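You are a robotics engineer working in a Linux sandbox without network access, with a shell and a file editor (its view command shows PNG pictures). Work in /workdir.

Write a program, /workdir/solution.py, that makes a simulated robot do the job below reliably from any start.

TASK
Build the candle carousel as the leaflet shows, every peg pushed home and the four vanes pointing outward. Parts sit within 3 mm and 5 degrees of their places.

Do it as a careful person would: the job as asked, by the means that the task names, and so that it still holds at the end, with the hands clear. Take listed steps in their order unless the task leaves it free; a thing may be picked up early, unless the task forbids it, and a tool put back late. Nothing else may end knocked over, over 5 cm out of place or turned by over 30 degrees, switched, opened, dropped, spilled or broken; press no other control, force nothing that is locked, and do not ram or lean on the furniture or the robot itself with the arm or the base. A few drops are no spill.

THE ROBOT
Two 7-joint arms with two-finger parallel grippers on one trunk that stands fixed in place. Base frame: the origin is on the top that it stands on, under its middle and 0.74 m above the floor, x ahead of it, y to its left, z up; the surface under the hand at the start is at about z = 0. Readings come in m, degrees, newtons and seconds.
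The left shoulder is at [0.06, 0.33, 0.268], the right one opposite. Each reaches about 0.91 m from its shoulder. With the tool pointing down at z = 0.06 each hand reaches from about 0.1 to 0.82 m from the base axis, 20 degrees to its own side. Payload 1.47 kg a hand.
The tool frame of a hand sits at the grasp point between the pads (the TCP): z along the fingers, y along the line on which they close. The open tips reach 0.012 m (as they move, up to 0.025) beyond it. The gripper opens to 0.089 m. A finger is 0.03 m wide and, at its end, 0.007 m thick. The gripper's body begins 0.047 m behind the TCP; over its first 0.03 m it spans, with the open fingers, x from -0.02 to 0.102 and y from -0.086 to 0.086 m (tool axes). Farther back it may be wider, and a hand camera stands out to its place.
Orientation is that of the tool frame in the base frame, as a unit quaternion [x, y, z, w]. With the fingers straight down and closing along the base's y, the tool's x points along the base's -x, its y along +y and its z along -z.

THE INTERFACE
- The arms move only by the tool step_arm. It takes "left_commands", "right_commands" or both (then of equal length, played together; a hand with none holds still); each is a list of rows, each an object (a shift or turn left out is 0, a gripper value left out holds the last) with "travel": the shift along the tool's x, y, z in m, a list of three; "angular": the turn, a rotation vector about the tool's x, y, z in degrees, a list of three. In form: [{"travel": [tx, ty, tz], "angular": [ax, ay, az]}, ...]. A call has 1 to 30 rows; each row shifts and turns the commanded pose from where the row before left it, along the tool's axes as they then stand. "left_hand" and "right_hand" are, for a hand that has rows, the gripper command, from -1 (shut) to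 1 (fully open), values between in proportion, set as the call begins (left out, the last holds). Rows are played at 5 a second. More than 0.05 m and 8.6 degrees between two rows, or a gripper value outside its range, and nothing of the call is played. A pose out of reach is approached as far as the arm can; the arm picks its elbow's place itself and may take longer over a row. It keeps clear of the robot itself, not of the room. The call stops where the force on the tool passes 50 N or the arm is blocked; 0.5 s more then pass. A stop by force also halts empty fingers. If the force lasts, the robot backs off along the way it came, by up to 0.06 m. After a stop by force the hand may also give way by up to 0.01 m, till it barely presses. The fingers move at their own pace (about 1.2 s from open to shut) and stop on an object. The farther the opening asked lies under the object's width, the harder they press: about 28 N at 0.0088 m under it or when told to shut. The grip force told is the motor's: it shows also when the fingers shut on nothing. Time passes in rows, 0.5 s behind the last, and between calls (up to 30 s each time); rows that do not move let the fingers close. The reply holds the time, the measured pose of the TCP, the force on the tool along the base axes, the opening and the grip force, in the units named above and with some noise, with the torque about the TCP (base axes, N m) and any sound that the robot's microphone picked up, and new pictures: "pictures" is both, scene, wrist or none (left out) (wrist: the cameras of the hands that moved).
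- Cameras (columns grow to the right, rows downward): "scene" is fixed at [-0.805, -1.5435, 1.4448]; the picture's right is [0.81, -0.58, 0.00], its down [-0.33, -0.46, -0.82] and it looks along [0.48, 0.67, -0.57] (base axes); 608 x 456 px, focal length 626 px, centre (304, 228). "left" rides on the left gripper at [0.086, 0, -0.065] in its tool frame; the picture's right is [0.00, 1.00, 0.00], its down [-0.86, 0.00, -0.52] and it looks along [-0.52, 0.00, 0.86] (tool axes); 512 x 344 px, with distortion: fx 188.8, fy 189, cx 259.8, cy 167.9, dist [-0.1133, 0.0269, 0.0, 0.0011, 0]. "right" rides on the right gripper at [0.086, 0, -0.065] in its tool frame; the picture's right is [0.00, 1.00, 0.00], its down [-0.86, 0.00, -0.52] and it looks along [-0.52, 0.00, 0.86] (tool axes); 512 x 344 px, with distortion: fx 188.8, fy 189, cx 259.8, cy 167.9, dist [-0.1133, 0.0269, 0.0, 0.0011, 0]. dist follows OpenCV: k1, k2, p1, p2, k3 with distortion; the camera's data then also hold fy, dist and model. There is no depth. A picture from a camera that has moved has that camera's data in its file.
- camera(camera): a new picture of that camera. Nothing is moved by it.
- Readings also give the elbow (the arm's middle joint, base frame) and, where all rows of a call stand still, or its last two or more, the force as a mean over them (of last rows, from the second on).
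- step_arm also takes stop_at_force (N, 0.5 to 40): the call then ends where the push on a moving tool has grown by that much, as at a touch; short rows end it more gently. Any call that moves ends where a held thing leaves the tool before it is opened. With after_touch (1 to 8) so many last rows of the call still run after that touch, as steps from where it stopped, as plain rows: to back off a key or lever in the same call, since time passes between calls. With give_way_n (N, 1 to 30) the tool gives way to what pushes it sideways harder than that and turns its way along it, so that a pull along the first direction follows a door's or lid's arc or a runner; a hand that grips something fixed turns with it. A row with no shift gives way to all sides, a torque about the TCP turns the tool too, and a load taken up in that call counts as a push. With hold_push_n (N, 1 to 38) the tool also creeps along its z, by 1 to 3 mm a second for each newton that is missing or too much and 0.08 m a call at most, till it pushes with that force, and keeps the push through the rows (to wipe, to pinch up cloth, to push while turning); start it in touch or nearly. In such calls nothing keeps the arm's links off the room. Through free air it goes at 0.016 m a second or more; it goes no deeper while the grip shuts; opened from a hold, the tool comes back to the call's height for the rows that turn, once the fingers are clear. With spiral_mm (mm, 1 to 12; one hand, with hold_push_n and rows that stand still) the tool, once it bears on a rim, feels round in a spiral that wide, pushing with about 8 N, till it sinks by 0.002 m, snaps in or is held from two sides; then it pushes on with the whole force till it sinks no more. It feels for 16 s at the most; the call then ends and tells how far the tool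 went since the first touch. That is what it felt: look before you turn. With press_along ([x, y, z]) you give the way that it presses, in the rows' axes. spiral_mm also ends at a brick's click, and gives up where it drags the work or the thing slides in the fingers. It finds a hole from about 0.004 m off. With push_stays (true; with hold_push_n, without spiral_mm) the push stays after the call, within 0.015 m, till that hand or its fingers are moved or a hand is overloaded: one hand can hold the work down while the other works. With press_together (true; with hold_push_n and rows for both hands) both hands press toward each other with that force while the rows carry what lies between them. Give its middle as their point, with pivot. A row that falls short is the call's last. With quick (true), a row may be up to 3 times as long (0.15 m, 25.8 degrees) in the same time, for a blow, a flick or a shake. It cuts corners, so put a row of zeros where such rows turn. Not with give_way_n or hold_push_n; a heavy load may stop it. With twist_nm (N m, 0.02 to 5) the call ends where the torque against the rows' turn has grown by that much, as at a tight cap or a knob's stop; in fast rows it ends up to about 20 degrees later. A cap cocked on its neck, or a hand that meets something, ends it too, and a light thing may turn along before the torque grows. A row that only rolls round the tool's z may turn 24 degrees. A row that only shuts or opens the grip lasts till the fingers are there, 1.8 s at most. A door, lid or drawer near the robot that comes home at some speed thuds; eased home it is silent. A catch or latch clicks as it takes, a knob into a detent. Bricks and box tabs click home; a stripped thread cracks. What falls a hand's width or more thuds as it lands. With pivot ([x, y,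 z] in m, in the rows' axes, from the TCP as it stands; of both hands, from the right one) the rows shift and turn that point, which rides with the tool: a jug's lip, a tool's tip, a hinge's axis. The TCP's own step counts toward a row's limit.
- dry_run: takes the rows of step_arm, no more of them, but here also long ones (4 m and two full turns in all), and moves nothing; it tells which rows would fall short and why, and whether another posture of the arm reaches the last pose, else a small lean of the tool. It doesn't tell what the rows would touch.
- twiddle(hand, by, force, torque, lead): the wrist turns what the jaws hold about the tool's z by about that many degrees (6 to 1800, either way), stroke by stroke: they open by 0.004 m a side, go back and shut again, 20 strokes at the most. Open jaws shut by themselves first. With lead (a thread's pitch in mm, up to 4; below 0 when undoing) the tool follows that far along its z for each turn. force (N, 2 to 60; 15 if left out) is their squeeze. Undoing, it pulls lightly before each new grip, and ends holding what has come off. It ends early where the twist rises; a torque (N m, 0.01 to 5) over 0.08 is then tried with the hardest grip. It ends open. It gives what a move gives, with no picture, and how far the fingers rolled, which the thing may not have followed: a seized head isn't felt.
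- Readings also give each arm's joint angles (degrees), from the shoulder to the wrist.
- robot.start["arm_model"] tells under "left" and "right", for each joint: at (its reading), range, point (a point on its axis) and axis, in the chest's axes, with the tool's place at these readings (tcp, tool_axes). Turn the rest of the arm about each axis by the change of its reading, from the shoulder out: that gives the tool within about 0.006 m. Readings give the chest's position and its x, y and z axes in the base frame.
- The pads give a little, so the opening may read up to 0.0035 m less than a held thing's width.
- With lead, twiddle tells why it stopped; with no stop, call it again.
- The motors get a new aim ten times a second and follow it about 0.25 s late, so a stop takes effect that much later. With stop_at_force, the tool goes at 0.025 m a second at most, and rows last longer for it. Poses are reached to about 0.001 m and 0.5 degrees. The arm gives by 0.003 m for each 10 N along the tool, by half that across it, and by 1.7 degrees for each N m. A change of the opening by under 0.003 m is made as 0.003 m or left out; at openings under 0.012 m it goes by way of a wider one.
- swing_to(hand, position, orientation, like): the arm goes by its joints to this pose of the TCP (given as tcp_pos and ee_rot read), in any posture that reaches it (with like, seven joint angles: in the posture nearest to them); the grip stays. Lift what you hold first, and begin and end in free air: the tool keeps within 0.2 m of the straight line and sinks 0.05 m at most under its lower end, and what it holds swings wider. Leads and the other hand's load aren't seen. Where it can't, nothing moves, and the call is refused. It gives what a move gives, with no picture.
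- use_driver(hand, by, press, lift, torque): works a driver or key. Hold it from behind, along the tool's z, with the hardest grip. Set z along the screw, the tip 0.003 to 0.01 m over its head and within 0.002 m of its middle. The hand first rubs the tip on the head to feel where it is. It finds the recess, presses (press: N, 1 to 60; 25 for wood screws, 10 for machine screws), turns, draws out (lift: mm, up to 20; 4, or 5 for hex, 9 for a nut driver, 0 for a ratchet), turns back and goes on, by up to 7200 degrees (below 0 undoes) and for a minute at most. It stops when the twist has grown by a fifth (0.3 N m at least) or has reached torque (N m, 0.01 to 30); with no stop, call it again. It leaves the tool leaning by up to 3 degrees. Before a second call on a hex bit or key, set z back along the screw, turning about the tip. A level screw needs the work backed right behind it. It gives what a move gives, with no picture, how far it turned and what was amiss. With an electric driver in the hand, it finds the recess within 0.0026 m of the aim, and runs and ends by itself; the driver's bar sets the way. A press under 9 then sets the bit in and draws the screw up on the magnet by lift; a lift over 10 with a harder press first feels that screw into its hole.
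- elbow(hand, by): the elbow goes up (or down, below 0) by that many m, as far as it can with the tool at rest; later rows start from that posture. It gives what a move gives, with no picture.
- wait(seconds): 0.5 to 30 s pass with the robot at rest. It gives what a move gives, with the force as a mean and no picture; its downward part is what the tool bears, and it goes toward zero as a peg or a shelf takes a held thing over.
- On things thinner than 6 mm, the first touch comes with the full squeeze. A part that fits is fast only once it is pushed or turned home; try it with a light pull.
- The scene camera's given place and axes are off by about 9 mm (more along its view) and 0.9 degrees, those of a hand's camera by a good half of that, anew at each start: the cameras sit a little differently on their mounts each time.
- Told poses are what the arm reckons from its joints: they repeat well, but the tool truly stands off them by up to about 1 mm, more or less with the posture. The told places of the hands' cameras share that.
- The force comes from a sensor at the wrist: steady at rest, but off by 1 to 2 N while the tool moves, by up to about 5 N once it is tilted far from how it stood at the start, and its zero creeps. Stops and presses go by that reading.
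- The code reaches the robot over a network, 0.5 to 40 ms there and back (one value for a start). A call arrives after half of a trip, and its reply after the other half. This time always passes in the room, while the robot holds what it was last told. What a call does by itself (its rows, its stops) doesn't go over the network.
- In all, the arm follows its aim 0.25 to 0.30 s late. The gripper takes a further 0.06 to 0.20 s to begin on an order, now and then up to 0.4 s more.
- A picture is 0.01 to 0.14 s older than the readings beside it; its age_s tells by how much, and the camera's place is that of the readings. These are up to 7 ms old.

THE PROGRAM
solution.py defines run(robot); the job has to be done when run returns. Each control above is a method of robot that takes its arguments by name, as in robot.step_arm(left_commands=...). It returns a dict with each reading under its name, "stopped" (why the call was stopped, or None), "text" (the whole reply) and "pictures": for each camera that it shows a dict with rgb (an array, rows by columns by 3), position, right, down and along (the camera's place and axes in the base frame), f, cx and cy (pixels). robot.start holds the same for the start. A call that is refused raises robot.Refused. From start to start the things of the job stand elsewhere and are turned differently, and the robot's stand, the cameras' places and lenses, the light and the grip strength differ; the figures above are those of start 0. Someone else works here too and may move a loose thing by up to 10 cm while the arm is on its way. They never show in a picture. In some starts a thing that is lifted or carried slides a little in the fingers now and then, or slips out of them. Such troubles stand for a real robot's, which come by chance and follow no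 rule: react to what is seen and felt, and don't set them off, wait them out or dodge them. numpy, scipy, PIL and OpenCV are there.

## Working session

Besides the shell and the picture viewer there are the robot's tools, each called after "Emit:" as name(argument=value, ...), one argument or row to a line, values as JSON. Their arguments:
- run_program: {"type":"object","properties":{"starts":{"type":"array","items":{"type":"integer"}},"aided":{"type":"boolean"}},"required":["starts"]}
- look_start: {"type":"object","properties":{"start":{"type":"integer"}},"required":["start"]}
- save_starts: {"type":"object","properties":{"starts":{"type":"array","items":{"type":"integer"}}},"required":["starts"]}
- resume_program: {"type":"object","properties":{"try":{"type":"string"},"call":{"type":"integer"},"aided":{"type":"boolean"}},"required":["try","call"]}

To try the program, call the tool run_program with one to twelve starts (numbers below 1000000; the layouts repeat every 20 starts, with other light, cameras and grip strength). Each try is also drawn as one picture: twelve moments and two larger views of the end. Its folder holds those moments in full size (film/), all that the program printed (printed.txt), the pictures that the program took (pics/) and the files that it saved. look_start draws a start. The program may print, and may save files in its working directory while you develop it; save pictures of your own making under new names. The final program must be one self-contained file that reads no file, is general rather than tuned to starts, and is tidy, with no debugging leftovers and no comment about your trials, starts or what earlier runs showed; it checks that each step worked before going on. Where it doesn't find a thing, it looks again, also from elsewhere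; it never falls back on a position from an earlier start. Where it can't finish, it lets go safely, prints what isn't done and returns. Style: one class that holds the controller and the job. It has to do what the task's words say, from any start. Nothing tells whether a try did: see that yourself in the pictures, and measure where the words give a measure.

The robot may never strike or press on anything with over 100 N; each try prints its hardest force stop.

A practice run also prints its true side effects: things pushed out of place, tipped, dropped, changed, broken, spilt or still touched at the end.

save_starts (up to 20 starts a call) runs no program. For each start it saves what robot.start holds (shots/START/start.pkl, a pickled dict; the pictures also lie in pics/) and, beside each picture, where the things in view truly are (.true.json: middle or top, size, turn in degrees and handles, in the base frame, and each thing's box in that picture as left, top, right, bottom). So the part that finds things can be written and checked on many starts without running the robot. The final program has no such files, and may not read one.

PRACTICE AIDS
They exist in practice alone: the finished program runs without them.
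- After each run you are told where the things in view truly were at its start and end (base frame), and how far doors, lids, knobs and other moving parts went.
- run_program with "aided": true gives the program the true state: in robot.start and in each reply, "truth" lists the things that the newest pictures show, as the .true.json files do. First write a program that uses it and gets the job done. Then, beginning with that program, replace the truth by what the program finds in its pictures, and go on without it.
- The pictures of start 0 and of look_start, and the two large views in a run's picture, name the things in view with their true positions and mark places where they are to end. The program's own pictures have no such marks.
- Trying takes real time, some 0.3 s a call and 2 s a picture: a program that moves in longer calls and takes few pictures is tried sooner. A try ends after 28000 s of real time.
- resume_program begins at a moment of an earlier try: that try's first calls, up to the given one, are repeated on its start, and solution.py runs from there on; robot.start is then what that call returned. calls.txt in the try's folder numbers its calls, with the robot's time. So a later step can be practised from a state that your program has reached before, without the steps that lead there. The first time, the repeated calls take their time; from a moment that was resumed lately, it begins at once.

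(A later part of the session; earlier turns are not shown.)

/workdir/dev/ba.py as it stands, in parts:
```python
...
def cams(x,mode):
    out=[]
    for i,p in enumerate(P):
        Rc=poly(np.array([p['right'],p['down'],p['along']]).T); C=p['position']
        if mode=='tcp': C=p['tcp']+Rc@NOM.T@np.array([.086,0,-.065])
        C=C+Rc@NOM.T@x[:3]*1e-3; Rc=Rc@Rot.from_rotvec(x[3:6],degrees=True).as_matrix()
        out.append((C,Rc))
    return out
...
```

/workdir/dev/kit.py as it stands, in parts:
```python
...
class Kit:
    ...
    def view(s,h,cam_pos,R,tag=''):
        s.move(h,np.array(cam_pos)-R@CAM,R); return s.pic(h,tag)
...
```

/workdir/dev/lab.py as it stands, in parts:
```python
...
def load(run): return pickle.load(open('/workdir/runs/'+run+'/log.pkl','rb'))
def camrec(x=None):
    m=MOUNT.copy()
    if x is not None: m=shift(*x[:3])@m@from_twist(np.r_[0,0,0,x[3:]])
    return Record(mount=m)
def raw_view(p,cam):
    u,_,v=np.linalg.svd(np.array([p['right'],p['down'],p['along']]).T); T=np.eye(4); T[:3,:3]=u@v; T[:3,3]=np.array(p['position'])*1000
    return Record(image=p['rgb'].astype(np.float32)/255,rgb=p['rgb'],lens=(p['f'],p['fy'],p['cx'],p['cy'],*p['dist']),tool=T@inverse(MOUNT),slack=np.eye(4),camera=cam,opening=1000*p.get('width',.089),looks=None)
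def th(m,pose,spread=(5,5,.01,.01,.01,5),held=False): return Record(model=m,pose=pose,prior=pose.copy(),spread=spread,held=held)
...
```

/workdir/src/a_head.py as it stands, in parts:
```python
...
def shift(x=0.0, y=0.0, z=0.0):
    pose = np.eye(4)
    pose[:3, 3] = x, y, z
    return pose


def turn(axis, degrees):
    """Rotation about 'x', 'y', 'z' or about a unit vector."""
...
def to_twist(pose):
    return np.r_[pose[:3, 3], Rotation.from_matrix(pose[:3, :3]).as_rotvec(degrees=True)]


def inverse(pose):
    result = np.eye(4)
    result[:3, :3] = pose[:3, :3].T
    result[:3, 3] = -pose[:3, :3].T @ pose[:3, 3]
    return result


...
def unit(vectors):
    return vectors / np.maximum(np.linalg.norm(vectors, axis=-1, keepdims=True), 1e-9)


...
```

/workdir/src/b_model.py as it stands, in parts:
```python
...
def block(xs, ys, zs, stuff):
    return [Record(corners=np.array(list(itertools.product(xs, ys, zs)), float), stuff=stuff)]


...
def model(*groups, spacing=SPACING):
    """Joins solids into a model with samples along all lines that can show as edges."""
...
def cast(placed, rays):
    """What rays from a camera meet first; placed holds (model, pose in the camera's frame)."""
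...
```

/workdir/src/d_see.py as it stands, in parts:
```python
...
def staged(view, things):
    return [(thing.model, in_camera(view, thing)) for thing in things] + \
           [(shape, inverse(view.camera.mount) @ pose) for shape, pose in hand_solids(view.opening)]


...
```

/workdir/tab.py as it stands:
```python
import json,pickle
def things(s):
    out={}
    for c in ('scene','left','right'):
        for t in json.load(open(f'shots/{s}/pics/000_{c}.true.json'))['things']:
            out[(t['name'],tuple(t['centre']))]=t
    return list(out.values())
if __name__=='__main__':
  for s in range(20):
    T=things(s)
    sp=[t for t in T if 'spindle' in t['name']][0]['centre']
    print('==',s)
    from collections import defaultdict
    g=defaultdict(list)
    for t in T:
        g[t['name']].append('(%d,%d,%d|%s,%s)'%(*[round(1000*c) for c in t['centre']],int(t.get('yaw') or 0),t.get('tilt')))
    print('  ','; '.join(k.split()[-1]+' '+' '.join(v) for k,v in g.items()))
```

```bash
cd /workdir && cat dev/lab.py dev/kit.py dev/show.py dev/refine.py && python3 tab.py
```

```text
import os; os.environ['OMP_NUM_THREADS']='1'; os.environ['OPENBLAS_NUM_THREADS']='1'
import pickle,glob,time,json,sys
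for f in sorted(glob.glob('/workdir/src/[a-f]*.py')): exec(compile(open(f).read(),f,'exec'))
from show import sheet
np.set_printoptions(precision=2,suppress=True,linewidth=170)
def load(run): return pickle.load(open('/workdir/runs/'+run+'/log.pkl','rb'))
def camrec(x=None):
    m=MOUNT.copy()
    if x is not None: m=shift(*x[:3])@m@from_twist(np.r_[0,0,0,x[3:]])
    return Record(mount=m)
def raw_view(p,cam):
    u,_,v=np.linalg.svd(np.array([p['right'],p['down'],p['along']]).T); T=np.eye(4); T[:3,:3]=u@v; T[:3,3]=np.array(p['position'])*1000
    return Record(image=p['rgb'].astype(np.float32)/255,rgb=p['rgb'],lens=(p['f'],p['fy'],p['cx'],p['cy'],*p['dist']),tool=T@inverse(MOUNT),slack=np.eye(4),camera=cam,opening=1000*p.get('width',.089),looks=None)
def th(m,pose,spread=(5,5,.01,.01,.01,5),held=False): return Record(model=m,pose=pose,prior=pose.copy(),spread=spread,held=held)
COL=[(128,128,128),(255,255,255),(255,128,0),(0,255,255),(255,0,255),(0,255,0),(0,0,255),(0,200,255),(255,255,0),(255,0,128),(200,200,200),(50,50,50)]
def overlay(view,things,s=3,box=None,only=None,flip=True):
    m=cv2.resize(view.rgb[:,:,::-1],None,fx=s,fy=s,interpolation=cv2.INTER_CUBIC); allp=[]
    for k,t in enumerate(things):
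        if only is not None and not any(t is o for o in only): continue
        e=visible_edges(view,things,k,5000)
        if not len(e.points): continue
        px=project(view,carry(in_camera(view,t),e.points)); allp.append(px)
        for p,w in zip(px,e.sides): cv2.circle(m,tuple(np.int32(((p+.5)*s-.5)*16)),12,(0,255,255) if w[0]!=w[1] else (255,0,255),-1,cv2.LINE_AA,4)
    if box=='auto' and allp:
        p=np.vstack(allp); box=(*np.maximum(p.min(0)-12,0),*(p.max(0)+12))
    if box is not None and box!='auto': b=np.int32(np.array(box)*s); m=m[b[1]:b[3],b[0]:b[2]]
    return m[::-1,::-1].copy() if flip else m
import numpy as np, cv2, time, pickle, os, sys
from scipy.spatial.transform import Rotation as Rot
np.set_printoptions(precision=4, suppress=True, linewidth=160)
def Rz(d): return Rot.from_euler('z',d,degrees=True).as_matrix()
def Ry(d): return Rot.from_euler('y',d,degrees=True).as_matrix()
def Rx(d): return Rot.from_euler('x',d,degrees=True).as_matrix()
DOWN=np.diag([-1.,1,-1])
CAM=np.array([0.086,0,-0.065])
class Kit:
    def __init__(s,robot):
        s.r=robot; s.last=robot.start; s.st=dict(robot.start); s.log=[]
    def upd(s,rep):
        s.last=rep; s.st.update(rep)
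        if 'joint' in rep['text']: s.st['mtext']=rep['text']
        return rep
    def pose(s,h):
        return np.array(s.st[h+'_tcp_pos'],float), Rot.from_quat(s.st[h+'_ee_rot']).as_matrix()
    def rows(s,p0,R0,p1,R1,step=0.04,ang=8.0):
        rv=Rot.from_matrix(R0.T@R1).as_rotvec(degrees=True)
        n=int(max(1,np.ceil(np.linalg.norm(p1-p0)/step),np.ceil(np.linalg.norm(rv)/ang)))
        out=[];R=R0
        for i in range(n):
            out.append({'travel':(R.T@(p1-p0)/n).tolist(),'angular':(rv/n).tolist()})
            R=R@Rot.from_rotvec(rv/n,degrees=True).as_matrix()
        return out
    def move(s,h,p,R=None,grip=None,step=0.04,ang=8.0,hold=0,**kw):
        p0,R0=s.pose(h); R=R0 if R is None else R
        rows=s.rows(p0,R0,np.array(p,float),R,step,ang)+[{'travel':[0,0,0]}]*hold
        for i in range(0,len(rows),30):
            a={h+'_commands':rows[i:i+30]}
            if grip is not None: a[h+'_hand']=grip
            rep=s.upd(s.r.step_arm(**a,**kw))
            if rep['stopped']: print('STOP',rep['stopped']); break
        p1,R1=s.pose(h)
        if not kw and (np.linalg.norm(p1-p)>0.004 or Rot.from_matrix(R1.T@R).magnitude()>0.02): print('SHORT',h,np.array(p),p1,s.notes(rep),s.st[h+'_joint angles'] if h+'_joint angles' in s.st else '')
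        return rep
    def notes(s,rep):
        keep=[]
        for l in rep['text'].split('\n'):
            if l.split(':')[0].split('_')[0] in('left','right','t') or 'joints allow' in l or l.startswith(('chest','pictures')): continue
            keep.append(l)
        return ' | '.join(keep)
    def grip(s,h,w):
        return s.upd(s.r.step_arm(**{h+'_commands':[{'travel':[0,0,0]}],h+'_hand':float(np.clip(w/0.089*2-1,-1,1))}))
    def pic(s,c,tag=''):
        rep=s.upd(s.r.camera(camera=c)); p=dict(rep['pictures'][c]); p['cam']=c; p['tag']=tag
        if c!='scene':
            p['tcp'],p['R']=s.pose(c); p['width']=s.st[c+'_gripper_width']
        p['truth']=rep.get('truth'); p['text']=s.st.get('mtext'); s.log.append(p); return p
    def save(s): pickle.dump(s.log,open('log.pkl','wb'))
    def view(s,h,cam_pos,R,tag=''):
        s.move(h,np.array(cam_pos)-R@CAM,R); return s.pic(h,tag)
    def aim(s,h,target,dist,yaw=0,pitch=0,tag='',safe=None,off=0):
        """tool = Rz(yaw) Ry(-pitch) DOWN; the target on the camera's axis (off: degrees away from the fingers)"""
        R=Rz(yaw)@Ry(-pitch)@DOWN
        a=np.radians(31.1-off)
        d=R@np.array([-np.sin(a),0,np.cos(a)])
        p=np.array(target)-d*dist-R@CAM
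        if safe:
            p0,R0=s.pose(h)
            s.move(h,[p0[0],p0[1],max(safe,p0[2])]); s.move(h,[p[0],p[1],max(safe,p[2])],R)
        s.move(h,p,R,hold=1); return s.pic(h,tag)
    def go(s,h,p,yaw,pitch=0,**kw):
        """move with the yaw unwrapped inside the wrist's range"""
        p0,R0=s.pose(h); sg=1 if h=='left' else -1
        y0=np.degrees(np.arctan2(-R0[0,1],R0[1,1])); y0=sg*((sg*y0+45)%360-45)
        n=int(abs(yaw-y0)//120)+1
        for i in range(1,n+1):
            r=s.move(h,p0+(np.array(p)-p0)*i/n,Rz(y0+(yaw-y0)*i/n)@Ry(-pitch)@DOWN,**kw)
        return r
    def fine(s,h,p,R=None):
        if R is None: R=s.pose(h)[1]
        return s.move(h,p,R,step=0.01,ang=2,hold=2)
    def say(s,h,tag=''):
        print(tag,'t',s.st['t'],'p',np.array(s.st[h+'_tcp_pos'])*1000,'F',s.st[h+'_ft_force'],'M',s.st[h+'_moment'],'w',s.st[h+'_gripper_width'],s.notes(s.last).split('joints allow')[0][:300])
    def tell(s,name):
        for t in s.last.get('truth') or []:
            if name in t['name']: print('   ',t['name'],t['centre'],t['yaw'],t['tilt'],t['foot_top_z'])
    def probe(s,h,n,d,fmax=35):
        for i in range(n):
            R=s.pose(h)[1]
            s.upd(s.r.step_arm(**{h+'_commands':[{'travel':(R.T@[0,0,-d]).tolist()}]+[{'travel':[0,0,0]}]*2})); s.say(h)
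            if s.st[h+'_ft_force'][2]>fmax or s.last['stopped']: break
    def dz(s,h,d,n=1,hold=2,**kw):
        R=s.pose(h)[1]
        s.upd(s.r.step_arm(**{h+'_commands':[{'travel':(R.T@[0,0,d/n]).tolist()}]*n+[{'travel':[0,0,0]}]*hold},**kw)); s.say(h)
    def down(s,h,n,d,fmax=15):
        t=0
        for i in range(n):
            s.dz(h,-d); t+=d
            if s.st[h+'_ft_force'][2]>fmax or s.last['stopped']: break
        return t
    def pick(s,h,p,yaw,name,w=0.035,pitch=0,top=0.33):
        R=Rz(yaw)@Ry(-pitch)@DOWN
        s.go(h,[p[0],p[1],top],yaw,pitch); s.grip(h,w); s.move(h,[p[0],p[1],p[2]+0.04],R); s.fine(h,p,R); s.fine(h,p,R); s.pic(h,'open'); s.grip(h,0); s.say(h,'grip')
        s.move(h,np.array(p)+[0,0,0.02],step=0.005); s.say(h,'lift'); s.move(h,[p[0],p[1],top]); s.pic(h,name); s.tell(name)
import pickle,cv2,numpy as np,sys
def sheet(ims,cols,name):
    h=max(i.shape[0] for i in ims); w=max(i.shape[1] for i in ims)
    rows=-(-len(ims)//cols); S=np.zeros((rows*h,cols*w,3),np.uint8)
    for i,m in enumerate(ims): S[i//cols*h:i//cols*h+m.shape[0],i%cols*w:i%cols*w+m.shape[1]]=m
    cv2.imwrite(name,S)
if __name__=='__main__':
    L=pickle.load(open(sys.argv[1]+'/log.pkl','rb'))
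    sc=float(sys.argv[2]); cols=int(sys.argv[3]); idx=[int(a) for a in sys.argv[4:]] or range(len(L))
    ims=[]
    for i in idx:
        p=L[i]; m=p['rgb'][:,:,::-1] if p['cam']=='scene' else p['rgb'][::-1,::-1,::-1]
        m=cv2.resize(m,None,fx=sc,fy=sc,interpolation=cv2.INTER_CUBIC)
        cv2.putText(m,f"{i} {p['tag']}",(5,15),0,0.5,(0,255,255),1); ims.append(m)
    sheet(ims,cols,'/workdir/pics/a.png')
from shapes import *
NAMES={'carousel base':'base','tree spindle':'spindle','turned pillar':'pillar','yoke bar':'yoke','rotor hub':'hub','wooden vane':'vane','carousel candle':'candle','parts board':'board'}
MID=dict(base=(0,0,15.5),spindle=(0,0,90),pillar=(0,0,69),yoke=(0,0,8),hub=(0,0,10),vane=(44,0,2.5),candle=(0,0,37.5),board=(0,0,0))
def from_truth(t):
    n=NAMES.get(t['name'])
    if n is None or t['tilt']>8: return None
    c=np.array(t['centre'])*1000; yaw=t['yaw']; tilt=t['tilt']
    if n=='board': P=shift(c[0],c[1],0); sp=(.2,.2,.05,.01,.01,.05)
    elif n=='vane': P=shift(*c)@turn('z',yaw)@turn('y',tilt)@shift(*-np.array(MID[n])); sp=(1.5,1,1.5,2,.5,.5)
    else:
        P=shift(c[0],c[1],t['foot_top_z'][0]*1000)@turn('z',yaw); k=.3+tilt; L=np.radians(k)*MID[n][2]
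        sp=(.3+L,.3+L,.3,k,k,.4)
        if n=='base': sp=(.2,.2,.05,.01,.01,.2)
    x=th(M[n],P,sp); x.name=n; return x
CAMS={('5','right'):[9,.7,-7.7,.1,.05,.6],('5','left'):[5.7,5.6,-4.9,.1,-.6,-.5],('9','right'):[-11.8,-.67,10.1,.2,-.23,.46]}
def start_truth(s):
    out={}
    for c in ('scene','left','right'):
        for t in json.load(open(f'/workdir/shots/{s}/pics/000_{c}.true.json'))['things']: out[(t['name'],tuple(t['centre']))]=t
    return list(out.values())
def dataset(spec):
    cams={}; pool={}; V=[]
    for run,idx in spec:
        L=load(run); s=run.split('start')[1]
        for i in idx or range(len(L)):
            p=L[i]
            if (s,p['cam']) not in cams: cams[s,p['cam']]=camrec(CAMS.get((s,p['cam'])))
            v=raw_view(p,cams[s,p['cam']]); v.things=[]; v.tag=(run,i)
            for t in p['truth'] or start_truth(s):
                key=(s,t['name'],tuple(t['centre']),t.get('yaw'),t.get('tilt'))
                if key not in pool: pool[key]=from_truth(t)
                if pool[key] is not None: v.things.append(pool[key])
            V.append(v)
    return V,list(cams.values()),[t for t in pool.values() if t is not None]
def refine(V,cams,things,params,reach,sig=2.0):
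    slots=[(t,'pose',t.prior,t.spread) for t in things]+[(c,'mount',MOUNT,MOUNT_SPREAD) for c in cams]+[(v,'slack',np.eye(4),(.4,.4,.4,.08,.08,.08)) for v in V]
    col={id(s[0]):6*k for k,s in enumerate(slots)}; n0=6*len(slots); N=n0+len(params)
    st=np.r_[np.concatenate([np.asarray(s[3],float)**-2 for s in slots]),np.full(len(params),sig**-2)]
    H=np.diag(st); b=-st*np.r_[np.concatenate([to_twist(inverse(p)@getattr(h,k)) for h,k,p,_ in slots]),np.zeros(len(params))]
    for n in G: M[n]=build(n,G[n])
    alt={}
    for j,(n,a) in enumerate(params):
        for d in(.001,-.001):
            m=build(n,{**G[n],a:G[n][a]+d})
            if len(m.points)==len(M[n].points) and len(m.flanks)==len(M[n].flanks) and np.abs(m.points-M[n].points).max()<.1: alt.setdefault(n,[]).append((n0+j,m,d)); break
        else: print('no jac',n,a)
    for t in things: t.model=M[t.name]
    stat={}
    for v in V:
        for k,t in enumerate(v.things):
            e=visible_edges(v,v.things,k,3000)
            if len(e.points)<5: continue
            pose=in_camera(v,t); pts,px,nr=edge_frames(v,pose,e); err,q=find_edges(v,px,nr,e,reach)
            slope=np.stack([((project(v,pts+.01*a)-px)*nr).sum(1)/.01 for a in np.eye(3)],1)
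            fr=[(t,pose,1),(v.camera,np.eye(4),-1),(v,inverse(v.camera.mount),-1)]
            J=[s*np.c_[slope@f[:3,:3],np.radians(np.cross(pts-f[:3,3],slope)@f[:3,:3])] for _,f,s in fr]; ix=[col[id(f[0])]+np.arange(6) for f in fr]
            eye=inverse(pose)[:3,3]; n_all=len(outline(t.model,eye)[0])
            for j,m,d in alt.get(t.name,[]):
                o=outline(m,eye)[0]
                if len(o)!=n_all: continue
                J.append((((o[e.index]-e.points)@pose[:3,:3].T*slope).sum(1)/d)[:,None]); ix.append([j])
            J=np.hstack(J); ix=np.concatenate(ix); w=e.weight*q/(1+(err/(reach/2))**2)**2*np.minimum(1,200/pts[:,2])**2
            H[np.ix_(ix,ix)]+=J.T@(J*w[:,None]); b[ix]+=J.T@(w*err)
            stat[t.name]=stat.get(t.name,0)+np.array([e.weight@(q/(1+(err/.9)**4)),e.weight.sum(),w@err**2,w.sum()])
    x=np.linalg.solve(H,b)
    for (h,k,_,_),tw in zip(slots,x[:n0].reshape(-1,6)): setattr(h,k,getattr(h,k)@from_twist(tw))
    for (n,a),d in zip(params,x[n0:]): G[n][a]=round(G[n][a]+float(np.clip(d,-1.5,1.5)),3)
    print(reach,{n:(round(s[0]/s[1],2),round((s[2]/s[3])**.5,2)) for n,s in stat.items()},flush=True)
SPEC=[('005_start5',[0,1,2,3,4,5,6,7,8,9,15,16,17,18,19,20]),('004_start9',[0,1,2,3,4,5,6,7,8]),('006_start5',None),('007_start5',None),('009_start5',None),('010_start5',[3,4,6,7,9,15,16,18,19,25,26])]
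FIX={'base':['R'],'board':['X','Y','h','hy','hx'],'yoke':['X','Y','h','hx'],'hub':['R','h'],'spindle':['R'],'pillar':['cr'],'candle':['r'],'vane':['t']}
if __name__=='__main__':
    V,cams,things=dataset(SPEC); params=[(n,a) for n in G for a in G[n] if a not in FIX[n]]
    for r in(6,4,3,3): refine(V,cams,things,[],r)
    for r in(4,3,3,2,2,1.5,1.5): refine(V,cams,things,params,r)
    for n in G: print(n,{a:round(b,1) for a,b in G[n].items()})
    for c in cams: print(c.mount[:3,3]-MOUNT[:3,3],to_twist(inverse(MOUNT)@c.mount)[3:])
    json.dump(G,open('G.json','w')); pickle.dump((V,cams,things),open('/tmp/ref.pkl','wb'))
== 0
   base (275,-25,28|-90,0); spindle (320,115,102|-90,0); pillar (315,190,82|-90,0) (315,245,82|-90,0); bar (395,165,20|-90,0); hub (390,-140,22|-90,0); vane (55,-196,12|22,77) (275,-253,28|-90,3) (335,-253,28|-90,3) (395,-253,28|-90,3); candle (230,115,50|-90,0) (230,160,50|-90,0) (230,205,50|-90,0) (230,250,50|-90,0); leaflet (556,-207,133|-90,0); t-shirt (574,136,35|0,None)
== 1
   base (234,-39,28|107,0); spindle (320,115,102|-90,0); pillar (315,190,82|-90,0) (315,245,82|-90,0); bar (395,165,20|-90,0); hub (402,-67,22|7,0); vane (173,-248,24|111,77) (275,-253,28|-90,3) (335,-253,28|-90,3) (395,-253,28|-90,3); candle (230,115,50|-90,0) (230,160,50|-90,0) (230,205,50|-90,0) (230,250,50|-90,0); t-shirt (574,136,35|0,None); leaflet (550,-225,133|-90,0)
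== 2
   base (294,-14,28|-77,0); spindle (370,165,102|-90,0); pillar (365,240,82|-90,0) (365,295,82|-90,0); bar (445,215,20|-90,0); hub (440,-90,22|-90,0); vane (325,-203,28|-90,3) (385,-203,28|-90,3) (445,-203,28|-90,3); candle (280,165,50|-90,0) (280,210,50|-90,0) (280,255,50|-90,0) (280,300,50|-90,0); leaflet (603,-166,133|-90,0); t-shirt (624,186,35|0,None); board (340,25,14|-90,0)
== 3
   base (275,-25,28|-90,0); spindle (320,115,102|-90,0); pillar (315,190,82|-90,0) (315,245,82|-90,0); bar (400,130,20|-92,0); hub (339,-156,22|91,0); vane (162,-240,15|-40,15) (275,-253,28|-90,3) (335,-253,28|-90,3) (395,-253,28|-90,3); candle (230,115,50|-90,0) (230,160,50|-90,0) (230,205,50|-90,0) (230,250,50|-90,0); leaflet (550,-225,133|-90,0); board (290,-25,14|-90,0)
== 4
   base (325,25,28|-90,0); spindle (370,165,102|-90,0); pillar (365,240,82|-90,0) (365,295,82|-90,0); bar (460,182,20|75,0); hub (440,-90,22|-90,0); vane (162,-206,17|171,77) (325,-203,28|-90,3) (385,-203,28|-90,3) (339,-120,24|-174,77); candle (280,165,50|-90,0) (280,210,50|-90,0) (280,255,50|-90,0) (280,300,50|-90,0); leaflet (600,-175,133|-90,0); board (340,25,14|-90,0)
== 5
   base (325,25,28|-90,0); spindle (370,165,102|-90,0); pillar (365,240,82|-90,0) (365,295,82|-90,0); bar (445,215,20|-90,0); hub (440,-90,22|-90,0); vane (134,-174,11|141,168) (325,-203,28|-90,3) (385,-203,28|-90,3) (445,-203,28|-90,3); candle (280,165,50|-90,0) (280,210,50|-90,0) (280,255,50|-90,0) (280,300,50|-90,0); leaflet (600,-175,133|-90,0); board (340,25,14|-90,0)
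== 6
   base (275,-25,28|-90,0); spindle (320,115,102|-90,0); pillar (315,190,82|-90,0) (315,245,82|-90,0); bar (404,127,20|91,0); hub (390,-140,22|-90,0); vane (128,-231,13|-130,37) (275,-253,28|-90,3) (335,-253,28|-90,3) (395,-253,28|-90,3); candle (230,115,50|-90,0) (230,160,50|-90,0) (230,205,50|-90,0) (230,250,50|-90,0); leaflet (550,-225,133|-90,0); board (290,-25,14|-90,0)
== 7
   base (276,13,28|-35,0); spindle (345,183,102|-97,0); pillar (365,240,82|-90,0) (365,295,82|-90,0); bar (431,244,20|78,0); hub (440,-90,22|-90,0); vane (202,-210,15|-63,15) (325,-203,28|-90,3) (385,-203,28|-90,3) (445,-203,28|-90,3); candle (280,165,50|-90,0) (280,210,50|-90,0) (280,255,50|-90,0) (280,300,50|-90,0); leaflet (600,-175,133|-90,0); board (340,25,14|-90,0)
== 8
   base (325,25,28|-90,0); spindle (337,185,102|12,0); pillar (365,240,82|-90,0) (365,295,82|-90,0); bar (445,215,20|-90,0); hub (440,-90,22|-90,0); vane (227,-255,18|-171,29) (325,-203,28|-90,3) (385,-203,28|-90,3) (445,-203,28|-90,3); candle (280,165,50|-90,0) (280,210,50|-90,0) (280,255,50|-90,0) (280,300,50|-90,0); leaflet (606,-142,133|-91,0); t-shirt (624,186,35|0,None)
== 9
   base (293,-14,28|89,0); spindle (431,7,102|110,0); pillar (365,240,82|-90,0) (365,295,82|-90,0); bar (426,198,20|-73,0); hub (440,-90,22|-90,0); vane (157,-198,7|-105,33) (325,-203,28|-90,3) (385,-203,28|-90,3) (445,-203,28|-90,3); candle (280,165,50|-90,0) (280,210,50|-90,0) (280,255,50|-90,0) (280,300,50|-90,0); leaflet (600,-175,133|-90,0); board (340,25,14|-90,0)
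== 10
   base (325,25,28|-90,0); spindle (370,165,102|-90,0); pillar (365,240,82|-90,0) (365,295,82|-90,0); bar (445,215,20|-90,0); hub (440,-90,22|-90,0); vane (203,-172,15|-60,15) (325,-203,28|-90,3) (385,-203,28|-90,3) (445,-203,28|-90,3); candle (280,165,50|-90,0) (280,210,50|-90,0) (280,255,50|-90,0) (280,300,50|-90,0); leaflet (600,-175,133|-90,0); board (340,25,14|-90,0)
== 11
   base (304,-5,28|20,0); spindle (370,165,102|-90,0); pillar (365,240,82|-90,0) (365,295,82|-90,0); bar (445,215,20|-90,0); hub (469,89,22|-87,0); vane (213,-187,24|-94,77) (325,-203,28|-90,3) (385,-203,28|-90,3) (445,-203,28|-90,3); candle (280,165,50|-90,0) (280,210,50|-90,0) (280,255,50|-90,0) (280,300,50|-90,0); leaflet (600,-175,133|-90,0); t-shirt (624,186,35|0,None)
== 12
   base (325,25,28|-90,0); spindle (356,183,102|-176,0); pillar (365,240,82|-90,0) (365,295,82|-90,0); bar (465,134,20|94,0); hub (440,-90,22|-90,0); vane (180,-245,18|139,83) (324,-115,24|-180,77) (385,-203,28|-90,3) (445,-203,28|-90,3); candle (280,165,50|-90,0) (280,210,50|-90,0) (280,255,50|-90,0) (280,300,50|-90,0); leaflet (600,-175,133|-90,0); board (340,25,14|-90,0)
== 13
   base (282,20,28|-98,0); spindle (347,169,102|-26,0); pillar (365,240,82|-90,0) (365,295,82|-90,0); bar (445,215,20|-90,0); hub (453,52,22|9,0); vane (216,-230,17|-156,26) (269,-134,24|-161,6) (385,-203,28|-90,3) (445,-203,28|-90,3); candle (280,165,50|-90,0) (280,210,50|-90,0) (280,255,50|-90,0) (280,300,50|-90,0); leaflet (600,-175,133|-90,0); board (340,25,14|-90,0)
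== 14
   base (275,-25,28|-90,0); spindle (320,115,102|-90,0); pillar (315,190,82|-90,0) (315,245,82|-90,0); bar (428,100,20|93,0); hub (390,-140,22|-90,0); vane (189,-233,24|-19,6) (263,-138,24|-12,77) (335,-253,28|-90,3) (395,-253,28|-90,3); candle (230,115,50|-90,0) (230,160,50|-90,0) (230,205,50|-90,0) (230,250,50|-90,0); leaflet (550,-225,133|-90,0); t-shirt (574,136,35|0,None)
== 15
   base (325,25,28|-90,0); spindle (370,165,102|-90,0); pillar (365,240,82|-90,0) (365,295,82|-90,0); bar (445,215,20|-90,0); hub (327,-105,22|96,0); vane (216,-226,16|171,33) (325,-203,28|-90,3) (385,-203,28|-90,3) (445,-203,28|-90,3); candle (280,165,50|-90,0) (280,210,50|-90,0) (280,255,50|-90,0) (280,300,50|-90,0); board (340,25,14|-90,0); leaflet (600,-175,133|-90,0)
== 16
   base (325,25,28|-90,0); spindle (370,165,102|-90,0); pillar (365,240,82|-90,0) (365,295,82|-90,0); bar (445,215,20|-90,0); hub (440,-90,22|-90,0); vane (210,-251,16|-145,23) (325,-203,28|-90,3) (385,-203,28|-90,3) (445,-203,28|-90,3); candle (280,165,50|-90,0) (280,210,50|-90,0) (280,255,50|-90,0) (280,300,50|-90,0); t-shirt (624,186,35|0,None); board (340,25,14|-90,0)
== 17
   base (250,-91,28|-94,0); spindle (286,122,102|-110,0); pillar (315,190,82|-90,0) (315,245,82|-90,0); bar (395,165,20|-90,0); hub (407,-48,22|91,0); vane (185,-283,24|121,77) (275,-253,28|-90,3) (335,-253,28|-90,3) (415,-231,24|83,7); candle (230,115,50|-90,0) (230,160,50|-90,0) (230,205,50|-90,0) (230,250,50|-90,0); t-shirt (574,136,35|0,None); leaflet (550,-225,133|-90,0)
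== 18
   base (310,-10,28|-95,0); spindle (384,151,102|-90,0); pillar (379,226,82|-90,0) (379,281,82|-90,0); bar (459,201,20|-90,0); hub (471,-26,22|179,0); vane (176,-176,12|86,77) (339,-217,28|-90,4) (399,-217,28|-90,3) (459,-217,28|-90,3); candle (294,151,50|-90,0) (294,196,50|-90,0) (294,241,50|-90,0) (294,286,50|-90,0); leaflet (601,-175,133|-90,0); board (354,11,14|-90,0)
== 19
   base (305,-20,28|-1,0); spindle (370,165,102|-90,0); pillar (365,240,82|-90,0) (365,295,82|-90,0); bar (445,215,20|-90,0); hub (440,-90,22|-90,0); vane (231,-330,11|-170,168) (325,-203,28|-90,3) (385,-203,28|-90,3) (445,-203,28|-90,3); candle (280,165,50|-90,0) (280,210,50|-90,0) (280,255,50|-90,0) (280,300,50|-90,0); t-shirt (624,186,35|0,None); board (340,25,14|-90,0)
```

```bash
cd /workdir/dev && cat e9.py t7.py && timeout 60 python3 show.py ../runs/012_start113 1.0 3 0 1 2 3 4 5 6 7 8 9 10 11
```

```text
from kit import *
def cam(k,h,c,yaw,pitch,tag):
    R=Rz(yaw)@Ry(-pitch)@DOWN; k.go(h,np.array(c)-R@CAM,yaw,pitch,step=0.049,ang=8.5); k.move(h,k.pose(h)[0]); k.pic(h,tag)
def run(robot):
    t0=time.time(); k=Kit(robot)
    for h,s in(('left',1),('right',-1)): k.go(h,[.3,.33*s,.33],0)
    for h,s in(('left',1),('right',-1)):
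        for c,yaw in(((.23,.17),0),((.3,0),90),((.33,.2),180),((.33,.23),270)): cam(k,h,[c[0],c[1]*s,.34],yaw*s,-15,'s')
        if h=='right':
            for v in [t for t in k.log[-2]['truth'] if 'vane' in t['name'] and t['tilt']>5]:
                c=np.array(v['centre'])
                for yaw in(-180,-90,-10):
                    d=np.array([np.cos(np.radians(yaw)),np.sin(np.radians(yaw)),0]); cam(k,h,c-d*.07+[0,0,.2],yaw,-5,'v')
        else: k.go(h,[.3,.33*s,.33],0)
    k.save(); print(time.time()-t0)
from lab import *
ims=[]
for r in sorted(glob.glob('../runs/012_*'))[:10:2]:
    L=load(os.path.basename(r))
    for i in (0,2,5,9): ims.append(L[i]['rgb'][::-1,::-1,::-1])
sheet(ims,4,'../pics/a.png')
```

View /workdir/pics/a.png

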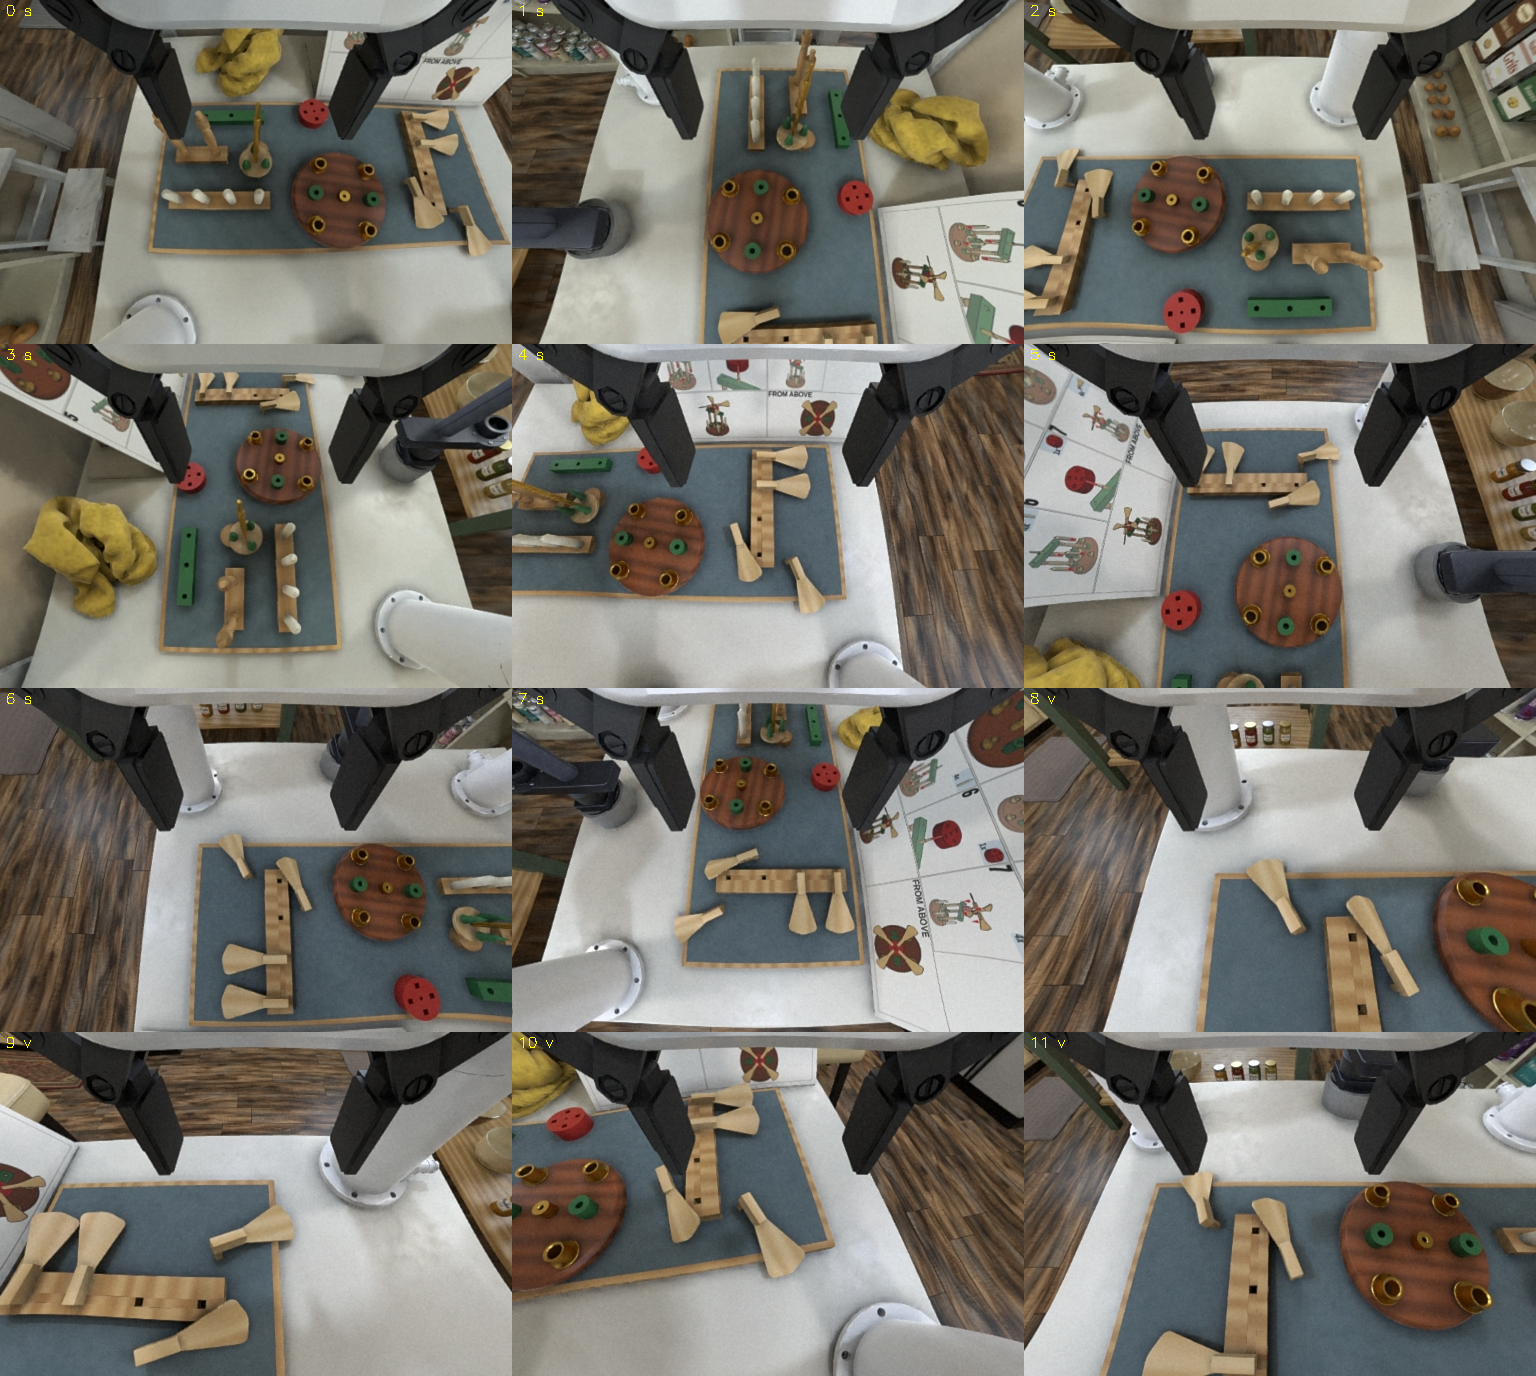

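```bash
cd /workdir/dev && cat > c1.py <<'EOF'
from lab import *
NAMES={'carousel base':'base','tree spindle':'spindle','turned pillar':'pillar','yoke bar':'yoke','rotor hub':'hub','wooden vane':'vane','carousel candle':'candle','parts board':'board'}
MOD=dict(base=BASE,spindle=SPINDLE,pillar=PILLAR,yoke=YOKE,hub=HUB,vane=VANE,candle=CANDLE,board=BOARD)
MID=dict(base=(0,0,15.5),spindle=(0,0,90),pillar=(0,0,69),yoke=(0,0,8),hub=(0,0,10),vane=(44,0,2.5),candle=(0,0,37.5),board=(0,0,0))
def from_truth(t):
    n=NAMES.get(t['name'])
    if n is None or t['tilt']>5: return None
    c=np.array(t['centre'])*1000; yaw=t['yaw']; tilt=t['tilt']
    if n=='board': P=shift(c[0],c[1],0); sp=(.2,.2,.05,.01,.01,.05)
    elif n=='vane': P=shift(*c)@turn('z',yaw)@turn('y',tilt)@shift(*-np.array(MID[n])); sp=(1.5,1,1.5,2,.5,.5)
    else:
        P=shift(c[0],c[1],t['foot_top_z'][0]*1000)@turn('z',yaw); k=.3+tilt; L=np.radians(k)*MID[n][2]
        sp=(.3+L,.3+L,.3,k,k,.4)
        if n=='base': sp=(.2,.2,.05,.01,.01,.2)
    x=th(MOD[n],P,sp); x.name=n; return x
def truths(L):
    out={}
    for p in L:
        for t in p['truth'] or []:
            if 'centre' in t: out[(t['name'],tuple(np.round(t['centre'],2)))]=t
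    return list(out.values())
if __name__=='__main__':
  out={}
  for r in sorted(glob.glob('../runs/012_*')):
    r=os.path.basename(r); L=load(r); cams={'left':camrec(),'right':camrec()}
    V=[raw_view(p,cams[p['cam']]) for p in L]
    T=[x for x in map(from_truth,truths(L)) if x]
    free=[t for t in T if t.name in('board','base','hub','yoke')]
    t0=time.time(); fit(V[:8],T,free,(8,6,4,3,2,1.5),cameras=list(cams.values()))
    print(r,round(time.time()-t0,1),[(t.name,round(t.score,2)) for t in free],*[np.r_[c.mount[:3,3]-MOUNT[:3,3],to_twist(inverse(MOUNT)@c.mount)[3:]].round(1) for c in cams.values()],flush=True)
    out[r]=dict(mounts={h:c.mount for h,c in cams.items()})
  pickle.dump(out,open('mounts.pkl','wb'))
EOF
timeout 500 python3 c1.py
```

```text
012_start100 3.2 [('base', np.float64(0.77)), ('yoke', np.float64(0.74)), ('hub', np.float64(0.86)), ('board', np.float64(0.87))] [-1.3  4.8 -1.6 -0.7 -0.2  0.2] [ 4.1  4.  -8.9  0.   0.6  0.6]
012_start103 3.2 [('base', np.float64(0.81)), ('yoke', np.float64(0.82)), ('hub', np.float64(0.91)), ('board', np.float64(0.87))] [ 5.3  0.8 -1.4  0.1 -0.1 -0.1] [ 9.3 -4.6 -6.8 -0.  -0.2  0. ]
012_start104 3.1 [('base', np.float64(0.79)), ('yoke', np.float64(0.83)), ('hub', np.float64(0.91)), ('board', np.float64(0.86))] [ 5.3  3.4 -6.1 -0.1  0.  -0.3] [  4.6  -3.  -19.9  -0.3  -0.4   0.1]
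012_start106 3.3 [('base', np.float64(0.8)), ('yoke', np.float64(0.83)), ('hub', np.float64(0.92)), ('board', np.float64(0.87))] [-3.7  3.3 -5.1  0.4 -0.1 -0. ] [-4.2  5.2  4.  -0.   0.   0.4]
012_start108 3.2 [('base', np.float64(0.85)), ('yoke', np.float64(0.87)), ('hub', np.float64(0.93)), ('board', np.float64(0.88))] [-0.7 -0.7  3.  -0.1  0.4 -0.2] [-2.3 -2.  -3.1  0.5  0.3  0.1]
012_start109 3.3 [('base', np.float64(0.82)), ('yoke', np.float64(0.83)), ('hub', np.float64(0.93)), ('board', np.float64(0.88))] [ 3.9 -6.1  2.9 -0.3  0.2  0.4] [ 2.4 -2.4  9.3 -0.3 -0.4 -0.4]
012_start112 3.2 [('base', np.float64(0.83)), ('yoke', np.float64(0.88)), ('hub', np.float64(0.93)), ('board', np.float64(0.88))] [-8.4  2.6 -0.7 -0.3 -0.1 -0.3] [ 8.1 -4.1 -1.8 -0.6  0.7  0.3]
012_start113 3.3 [('base', np.float64(0.84)), ('yoke', np.float64(0.87)), ('hub', np.float64(0.94)), ('board', np.float64(0.87))] [ 0.6  6.7 -4.3 -0.2 -0.1  0.2] [-6.3  4.7  1.6 -0.2 -0.1  0.4]
012_start114 3.3 [('base', np.float64(0.83)), ('yoke', np.float64(0.88)), ('hub', np.float64(0.92)), ('board', np.float64(0.88))] [ 4.4  1.9 -2.6 -0.  -0.  -0.3] [ 3.4 -0.1 -5.8 -0.3 -0.1 -0.5]
012_start117 3.5 [('base', np.float64(0.74)), ('yoke', np.float64(0.68)), ('hub', np.float64(0.85)), ('board', np.float64(0.79))] [ 0.2 -3.3  1.8  0.4  0.1 -0.3] [-9.4  1.7 -1.   0.  -0.7 -0.3]
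```

```bash
cd /workdir/dev && cat > c2.py <<'EOF'
from c1 import *
MO=pickle.load(open('mounts.pkl','rb'))
def pixel_rays(view,step):
    h,w=view.image.shape[:2]; g=np.stack(np.meshgrid(np.arange(0,w,step),np.arange(0,h,step)),-1).astype(np.float32)
    fx,fy,cx,cy,*d=view.lens
    u=cv2.undistortPointsIter(g.reshape(-1,1,2),np.array([[fx,0,cx],[0,fy,cy],[0,0,1]]),np.array(d),None,None,(3,30,1e-6))[:,0]
    return unit(np.c_[u,np.ones(len(u))]),g.shape[:2]
TAB=model(block((100,440),(-400,400),(-1,0),TABLE),spacing=50)
S={}; casts=[]
for r in MO:
    L=load(r); cams={h:Record(mount=m) for h,m in MO[r]['mounts'].items()}
    T=[x for x in map(from_truth,truths(L)) if x]+[th(TAB,np.eye(4))]
    for i,p in enumerate(L):
        v=raw_view(p,cams[p['cam']]); rays,sh=pixel_rays(v,2); st=cast(staged(v,T),rays).stuff.reshape(sh)
        im=np.log(cv2.GaussianBlur(v.image,(0,0),0.7)+0.02)[::2,::2]
        f=np.stack([im[...,0]-im[...,1],im[...,2]-im[...,1],im.mean(2)],-1)
        med={}
        for k in range(1,12):
            m=ndimage.binary_erosion(st==k,np.ones((2,2)) if k in(HOLE,BRASS,WAX) else np.ones((3,3)))
            if m.sum()>5: med[k]=f[m]
        if FELT not in med or TABLE not in med: continue
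        c=np.median(med[FELT],0); casts.append((r,i,c,np.median(med[TABLE],0),np.median(med[WOOD],0)))
        for k in med: S.setdefault(k,[]).append(med[k]-c)
for c in casts:
    if c[1] in(0,2,4,6,9): print(c[0][-3:],c[1],c[2],c[3]-c[2],c[4]-c[2])
nm='UNKNOWN TABLE FELT WOOD BROWN GREEN RED BRASS WAX HOLE STEEL HAND'.split()
for k in sorted(S):
    a=np.vstack(S[k]); print(nm[k],len(a),*[np.percentile(a[:,j],[2,16,50,84,98]) for j in range(3)])
pickle.dump(S,open('/tmp/S.pkl','wb'))
EOF
timeout 500 python3 c2.py
```

```text
100 0 [-0.16  0.03 -0.92] [ 0.14 -0.08  0.73] [ 0.33 -0.34  0.19]
100 2 [-0.16  0.03 -0.99] [ 0.14 -0.08  0.73] [ 0.34 -0.36  0.14]
100 4 [-0.1   0.04 -0.99] [ 0.14 -0.09  0.63] [ 0.33 -0.37  0.3 ]
100 6 [-0.11  0.05 -1.11] [ 0.14 -0.07  0.72] [ 0.32 -0.37  0.32]
100 9 [-0.11  0.05 -0.97] [ 0.14 -0.08  0.68] [ 0.34 -0.4   0.28]
103 0 [-0.16  0.04 -1.14] [ 0.14 -0.08  0.7 ] [ 0.34 -0.36  0.18]
103 2 [-0.16  0.03 -1.19] [ 0.14 -0.08  0.77] [ 0.35 -0.36  0.18]
103 4 [-0.13  0.03 -1.11] [ 0.14 -0.08  0.69] [ 0.33 -0.36  0.32]
103 6 [-0.14  0.04 -1.09] [ 0.14 -0.07  0.71] [ 0.32 -0.36  0.3 ]
103 9 [-0.15  0.05 -1.11] [ 0.14 -0.08  0.58] [ 0.32 -0.38  0.36]
104 0 [-0.08 -0.01 -1.1 ] [ 0.13 -0.07  0.77] [ 0.34 -0.37  0.22]
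104 2 [-0.08 -0.01 -1.07] [ 0.14 -0.08  0.7 ] [ 0.33 -0.35  0.25]
104 4 [-0.14  0.04 -1.08] [ 0.14 -0.08  0.77] [ 0.35 -0.4   0.29]
104 6 [-0.14  0.04 -1.03] [ 0.14 -0.07  0.7 ] [ 0.33 -0.38  0.32]
104 9 [-0.14  0.05 -0.96] [ 0.14 -0.08  0.68] [ 0.32 -0.38  0.29]
106 0 [-0.12 -0.   -1.05] [ 0.14 -0.08  0.72] [ 0.33 -0.35  0.23]
106 2 [-0.11 -0.   -1.04] [ 0.14 -0.07  0.75] [ 0.34 -0.37  0.19]
106 4 [-0.1   0.   -1.09] [ 0.15 -0.09  0.68] [ 0.32 -0.36  0.29]
106 6 [-0.11  0.01 -1.04] [ 0.14 -0.07  0.75] [ 0.31 -0.36  0.31]
106 9 [-0.11  0.02 -1.07] [ 0.15 -0.09  0.61] [ 0.31 -0.36  0.35]
108 0 [-0.05 -0.01 -1.13] [ 0.13 -0.07  0.76] [ 0.34 -0.38  0.24]
108 2 [-0.05 -0.   -1.06] [ 0.13 -0.08  0.73] [ 0.34 -0.38  0.22]
108 4 [-0.08  0.02 -0.99] [ 0.14 -0.08  0.71] [ 0.33 -0.38  0.38]
108 6 [-0.09  0.03 -1.07] [ 0.13 -0.07  0.75] [ 0.33 -0.38  0.34]
108 9 [-0.08  0.03 -1.14] [ 0.13 -0.07  0.79] [ 0.32 -0.39  0.39]
109 0 [-0.15  0.05 -1.17] [ 0.14 -0.08  0.74] [ 0.35 -0.38  0.27]
109 2 [-0.15  0.05 -1.18] [ 0.14 -0.08  0.77] [ 0.35 -0.38  0.26]
109 4 [-0.15  0.05 -0.98] [ 0.14 -0.07  0.8 ] [ 0.34 -0.39  0.34]
109 6 [-0.15  0.05 -1.03] [ 0.14 -0.07  0.72] [ 0.32 -0.38  0.34]
109 9 [-0.16  0.06 -0.95] [ 0.15 -0.08  0.64] [ 0.35 -0.4   0.32]
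112 0 [-0.09  0.02 -0.93] [ 0.13 -0.08  0.73] [ 0.34 -0.38  0.2 ]
112 2 [-0.09  0.02 -0.97] [ 0.14 -0.08  0.69] [ 0.35 -0.38  0.18]
112 4 [-0.16  0.04 -1.14] [ 0.14 -0.07  0.78] [ 0.35 -0.41  0.33]
112 6 [-0.16  0.05 -1.06] [ 0.14 -0.07  0.68] [ 0.33 -0.38  0.32]
112 9 [-0.17  0.05 -1.01] [ 0.14 -0.08  0.61] [ 0.35 -0.41  0.34]
113 0 [-0.14  0.01 -1.15] [ 0.14 -0.08  0.75] [ 0.35 -0.38  0.21]
113 2 [-0.15  0.02 -0.98] [ 0.14 -0.08  0.69] [ 0.34 -0.37  0.19]
113 4 [-0.14  0.06 -0.98] [ 0.14 -0.07  0.73] [ 0.34 -0.39  0.32]
113 6 [-0.15  0.07 -1.1 ] [ 0.14 -0.07  0.75] [ 0.33 -0.39  0.31]
113 9 [-0.14  0.07 -0.97] [ 0.13 -0.07  0.73] [ 0.33 -0.39  0.31]
114 0 [-0.15  0.04 -1.15] [ 0.14 -0.08  0.72] [ 0.34 -0.37  0.18]
114 2 [-0.15  0.04 -1.13] [ 0.14 -0.08  0.77] [ 0.35 -0.37  0.16]
114 4 [-0.16  0.06 -1.01] [ 0.14 -0.07  0.7 ] [ 0.34 -0.38  0.27]
114 6 [-0.16  0.07 -0.94] [ 0.14 -0.07  0.74] [ 0.32 -0.36  0.31]
114 9 [-0.16  0.08 -1.  ] [ 0.13 -0.08  0.7 ] [ 0.32 -0.37  0.34]
117 0 [-0.1   0.03 -1.2 ] [ 0.14 -0.08  0.79] [ 0.33 -0.36  0.2 ]
117 2 [-0.1   0.03 -1.08] [ 0.13 -0.08  0.79] [ 0.33 -0.36  0.16]
117 4 [-0.15  0.09 -1.22] [ 0.14 -0.07  0.74] [ 0.33 -0.35  0.32]
117 6 [-0.16  0.1  -1.22] [ 0.14 -0.07  0.77] [ 0.34 -0.37  0.27]
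117 9 [-0.16  0.1  -1.14] [ 0.13 -0.07  0.81] [ 0.32 -0.38  0.41]
TABLE 446301 [0.11 0.13 0.14 0.16 0.19] [-0.15 -0.1  -0.07 -0.05 -0.03] [0.33 0.56 0.72 0.83 0.94]
FELT 816823 [-0.03 -0.01  0.    0.02  0.26] [-0.29 -0.03  0.    0.02  0.03] [-0.55 -0.19  0.    0.1   0.32]
WOOD 151367 [0.25 0.27 0.33 0.38 0.41] [-0.49 -0.43 -0.37 -0.3  -0.26] [-0.64  0.04  0.31  0.51  0.64]
BROWN 166864 [0.44 0.52 0.59 0.63 0.67] [-0.51 -0.43 -0.36 -0.25 -0.15] [-0.61 -0.41 -0.26 -0.12  0.06]
GREEN 18927 [-0.54 -0.43 -0.39 -0.33 -0.22] [-0.58 -0.5  -0.46 -0.41 -0.34] [-1.08 -0.66 -0.29 -0.18 -0.08]
RED 12979 [0.77 0.96 1.09 1.17 1.28] [-0.17 -0.14 -0.1  -0.03  0.02] [-1.08 -0.38 -0.15  0.01  0.23]
BRASS 22285 [0.29 0.4  0.53 0.71 0.83] [-1.97 -1.65 -1.05 -0.74 -0.47] [-1.33 -1.04 -0.58 -0.12  0.28]
WAX 9073 [0.13 0.15 0.17 0.2  0.26] [-0.27 -0.21 -0.16 -0.13 -0.1 ] [-0.11  0.28  0.53  0.71  0.85]
HOLE 5628 [-0.72  0.36  0.65  0.96  1.63] [-1.5  -1.24 -0.88 -0.39 -0.05] [-2.12 -1.76 -1.45 -0.71 -0.04]
HAND 1110216 [0.07 0.12 0.15 0.23 0.4 ] [-0.47 -0.21 -0.09 -0.04  0.02] [-1.57 -0.88 -0.24  0.61  0.88]
```

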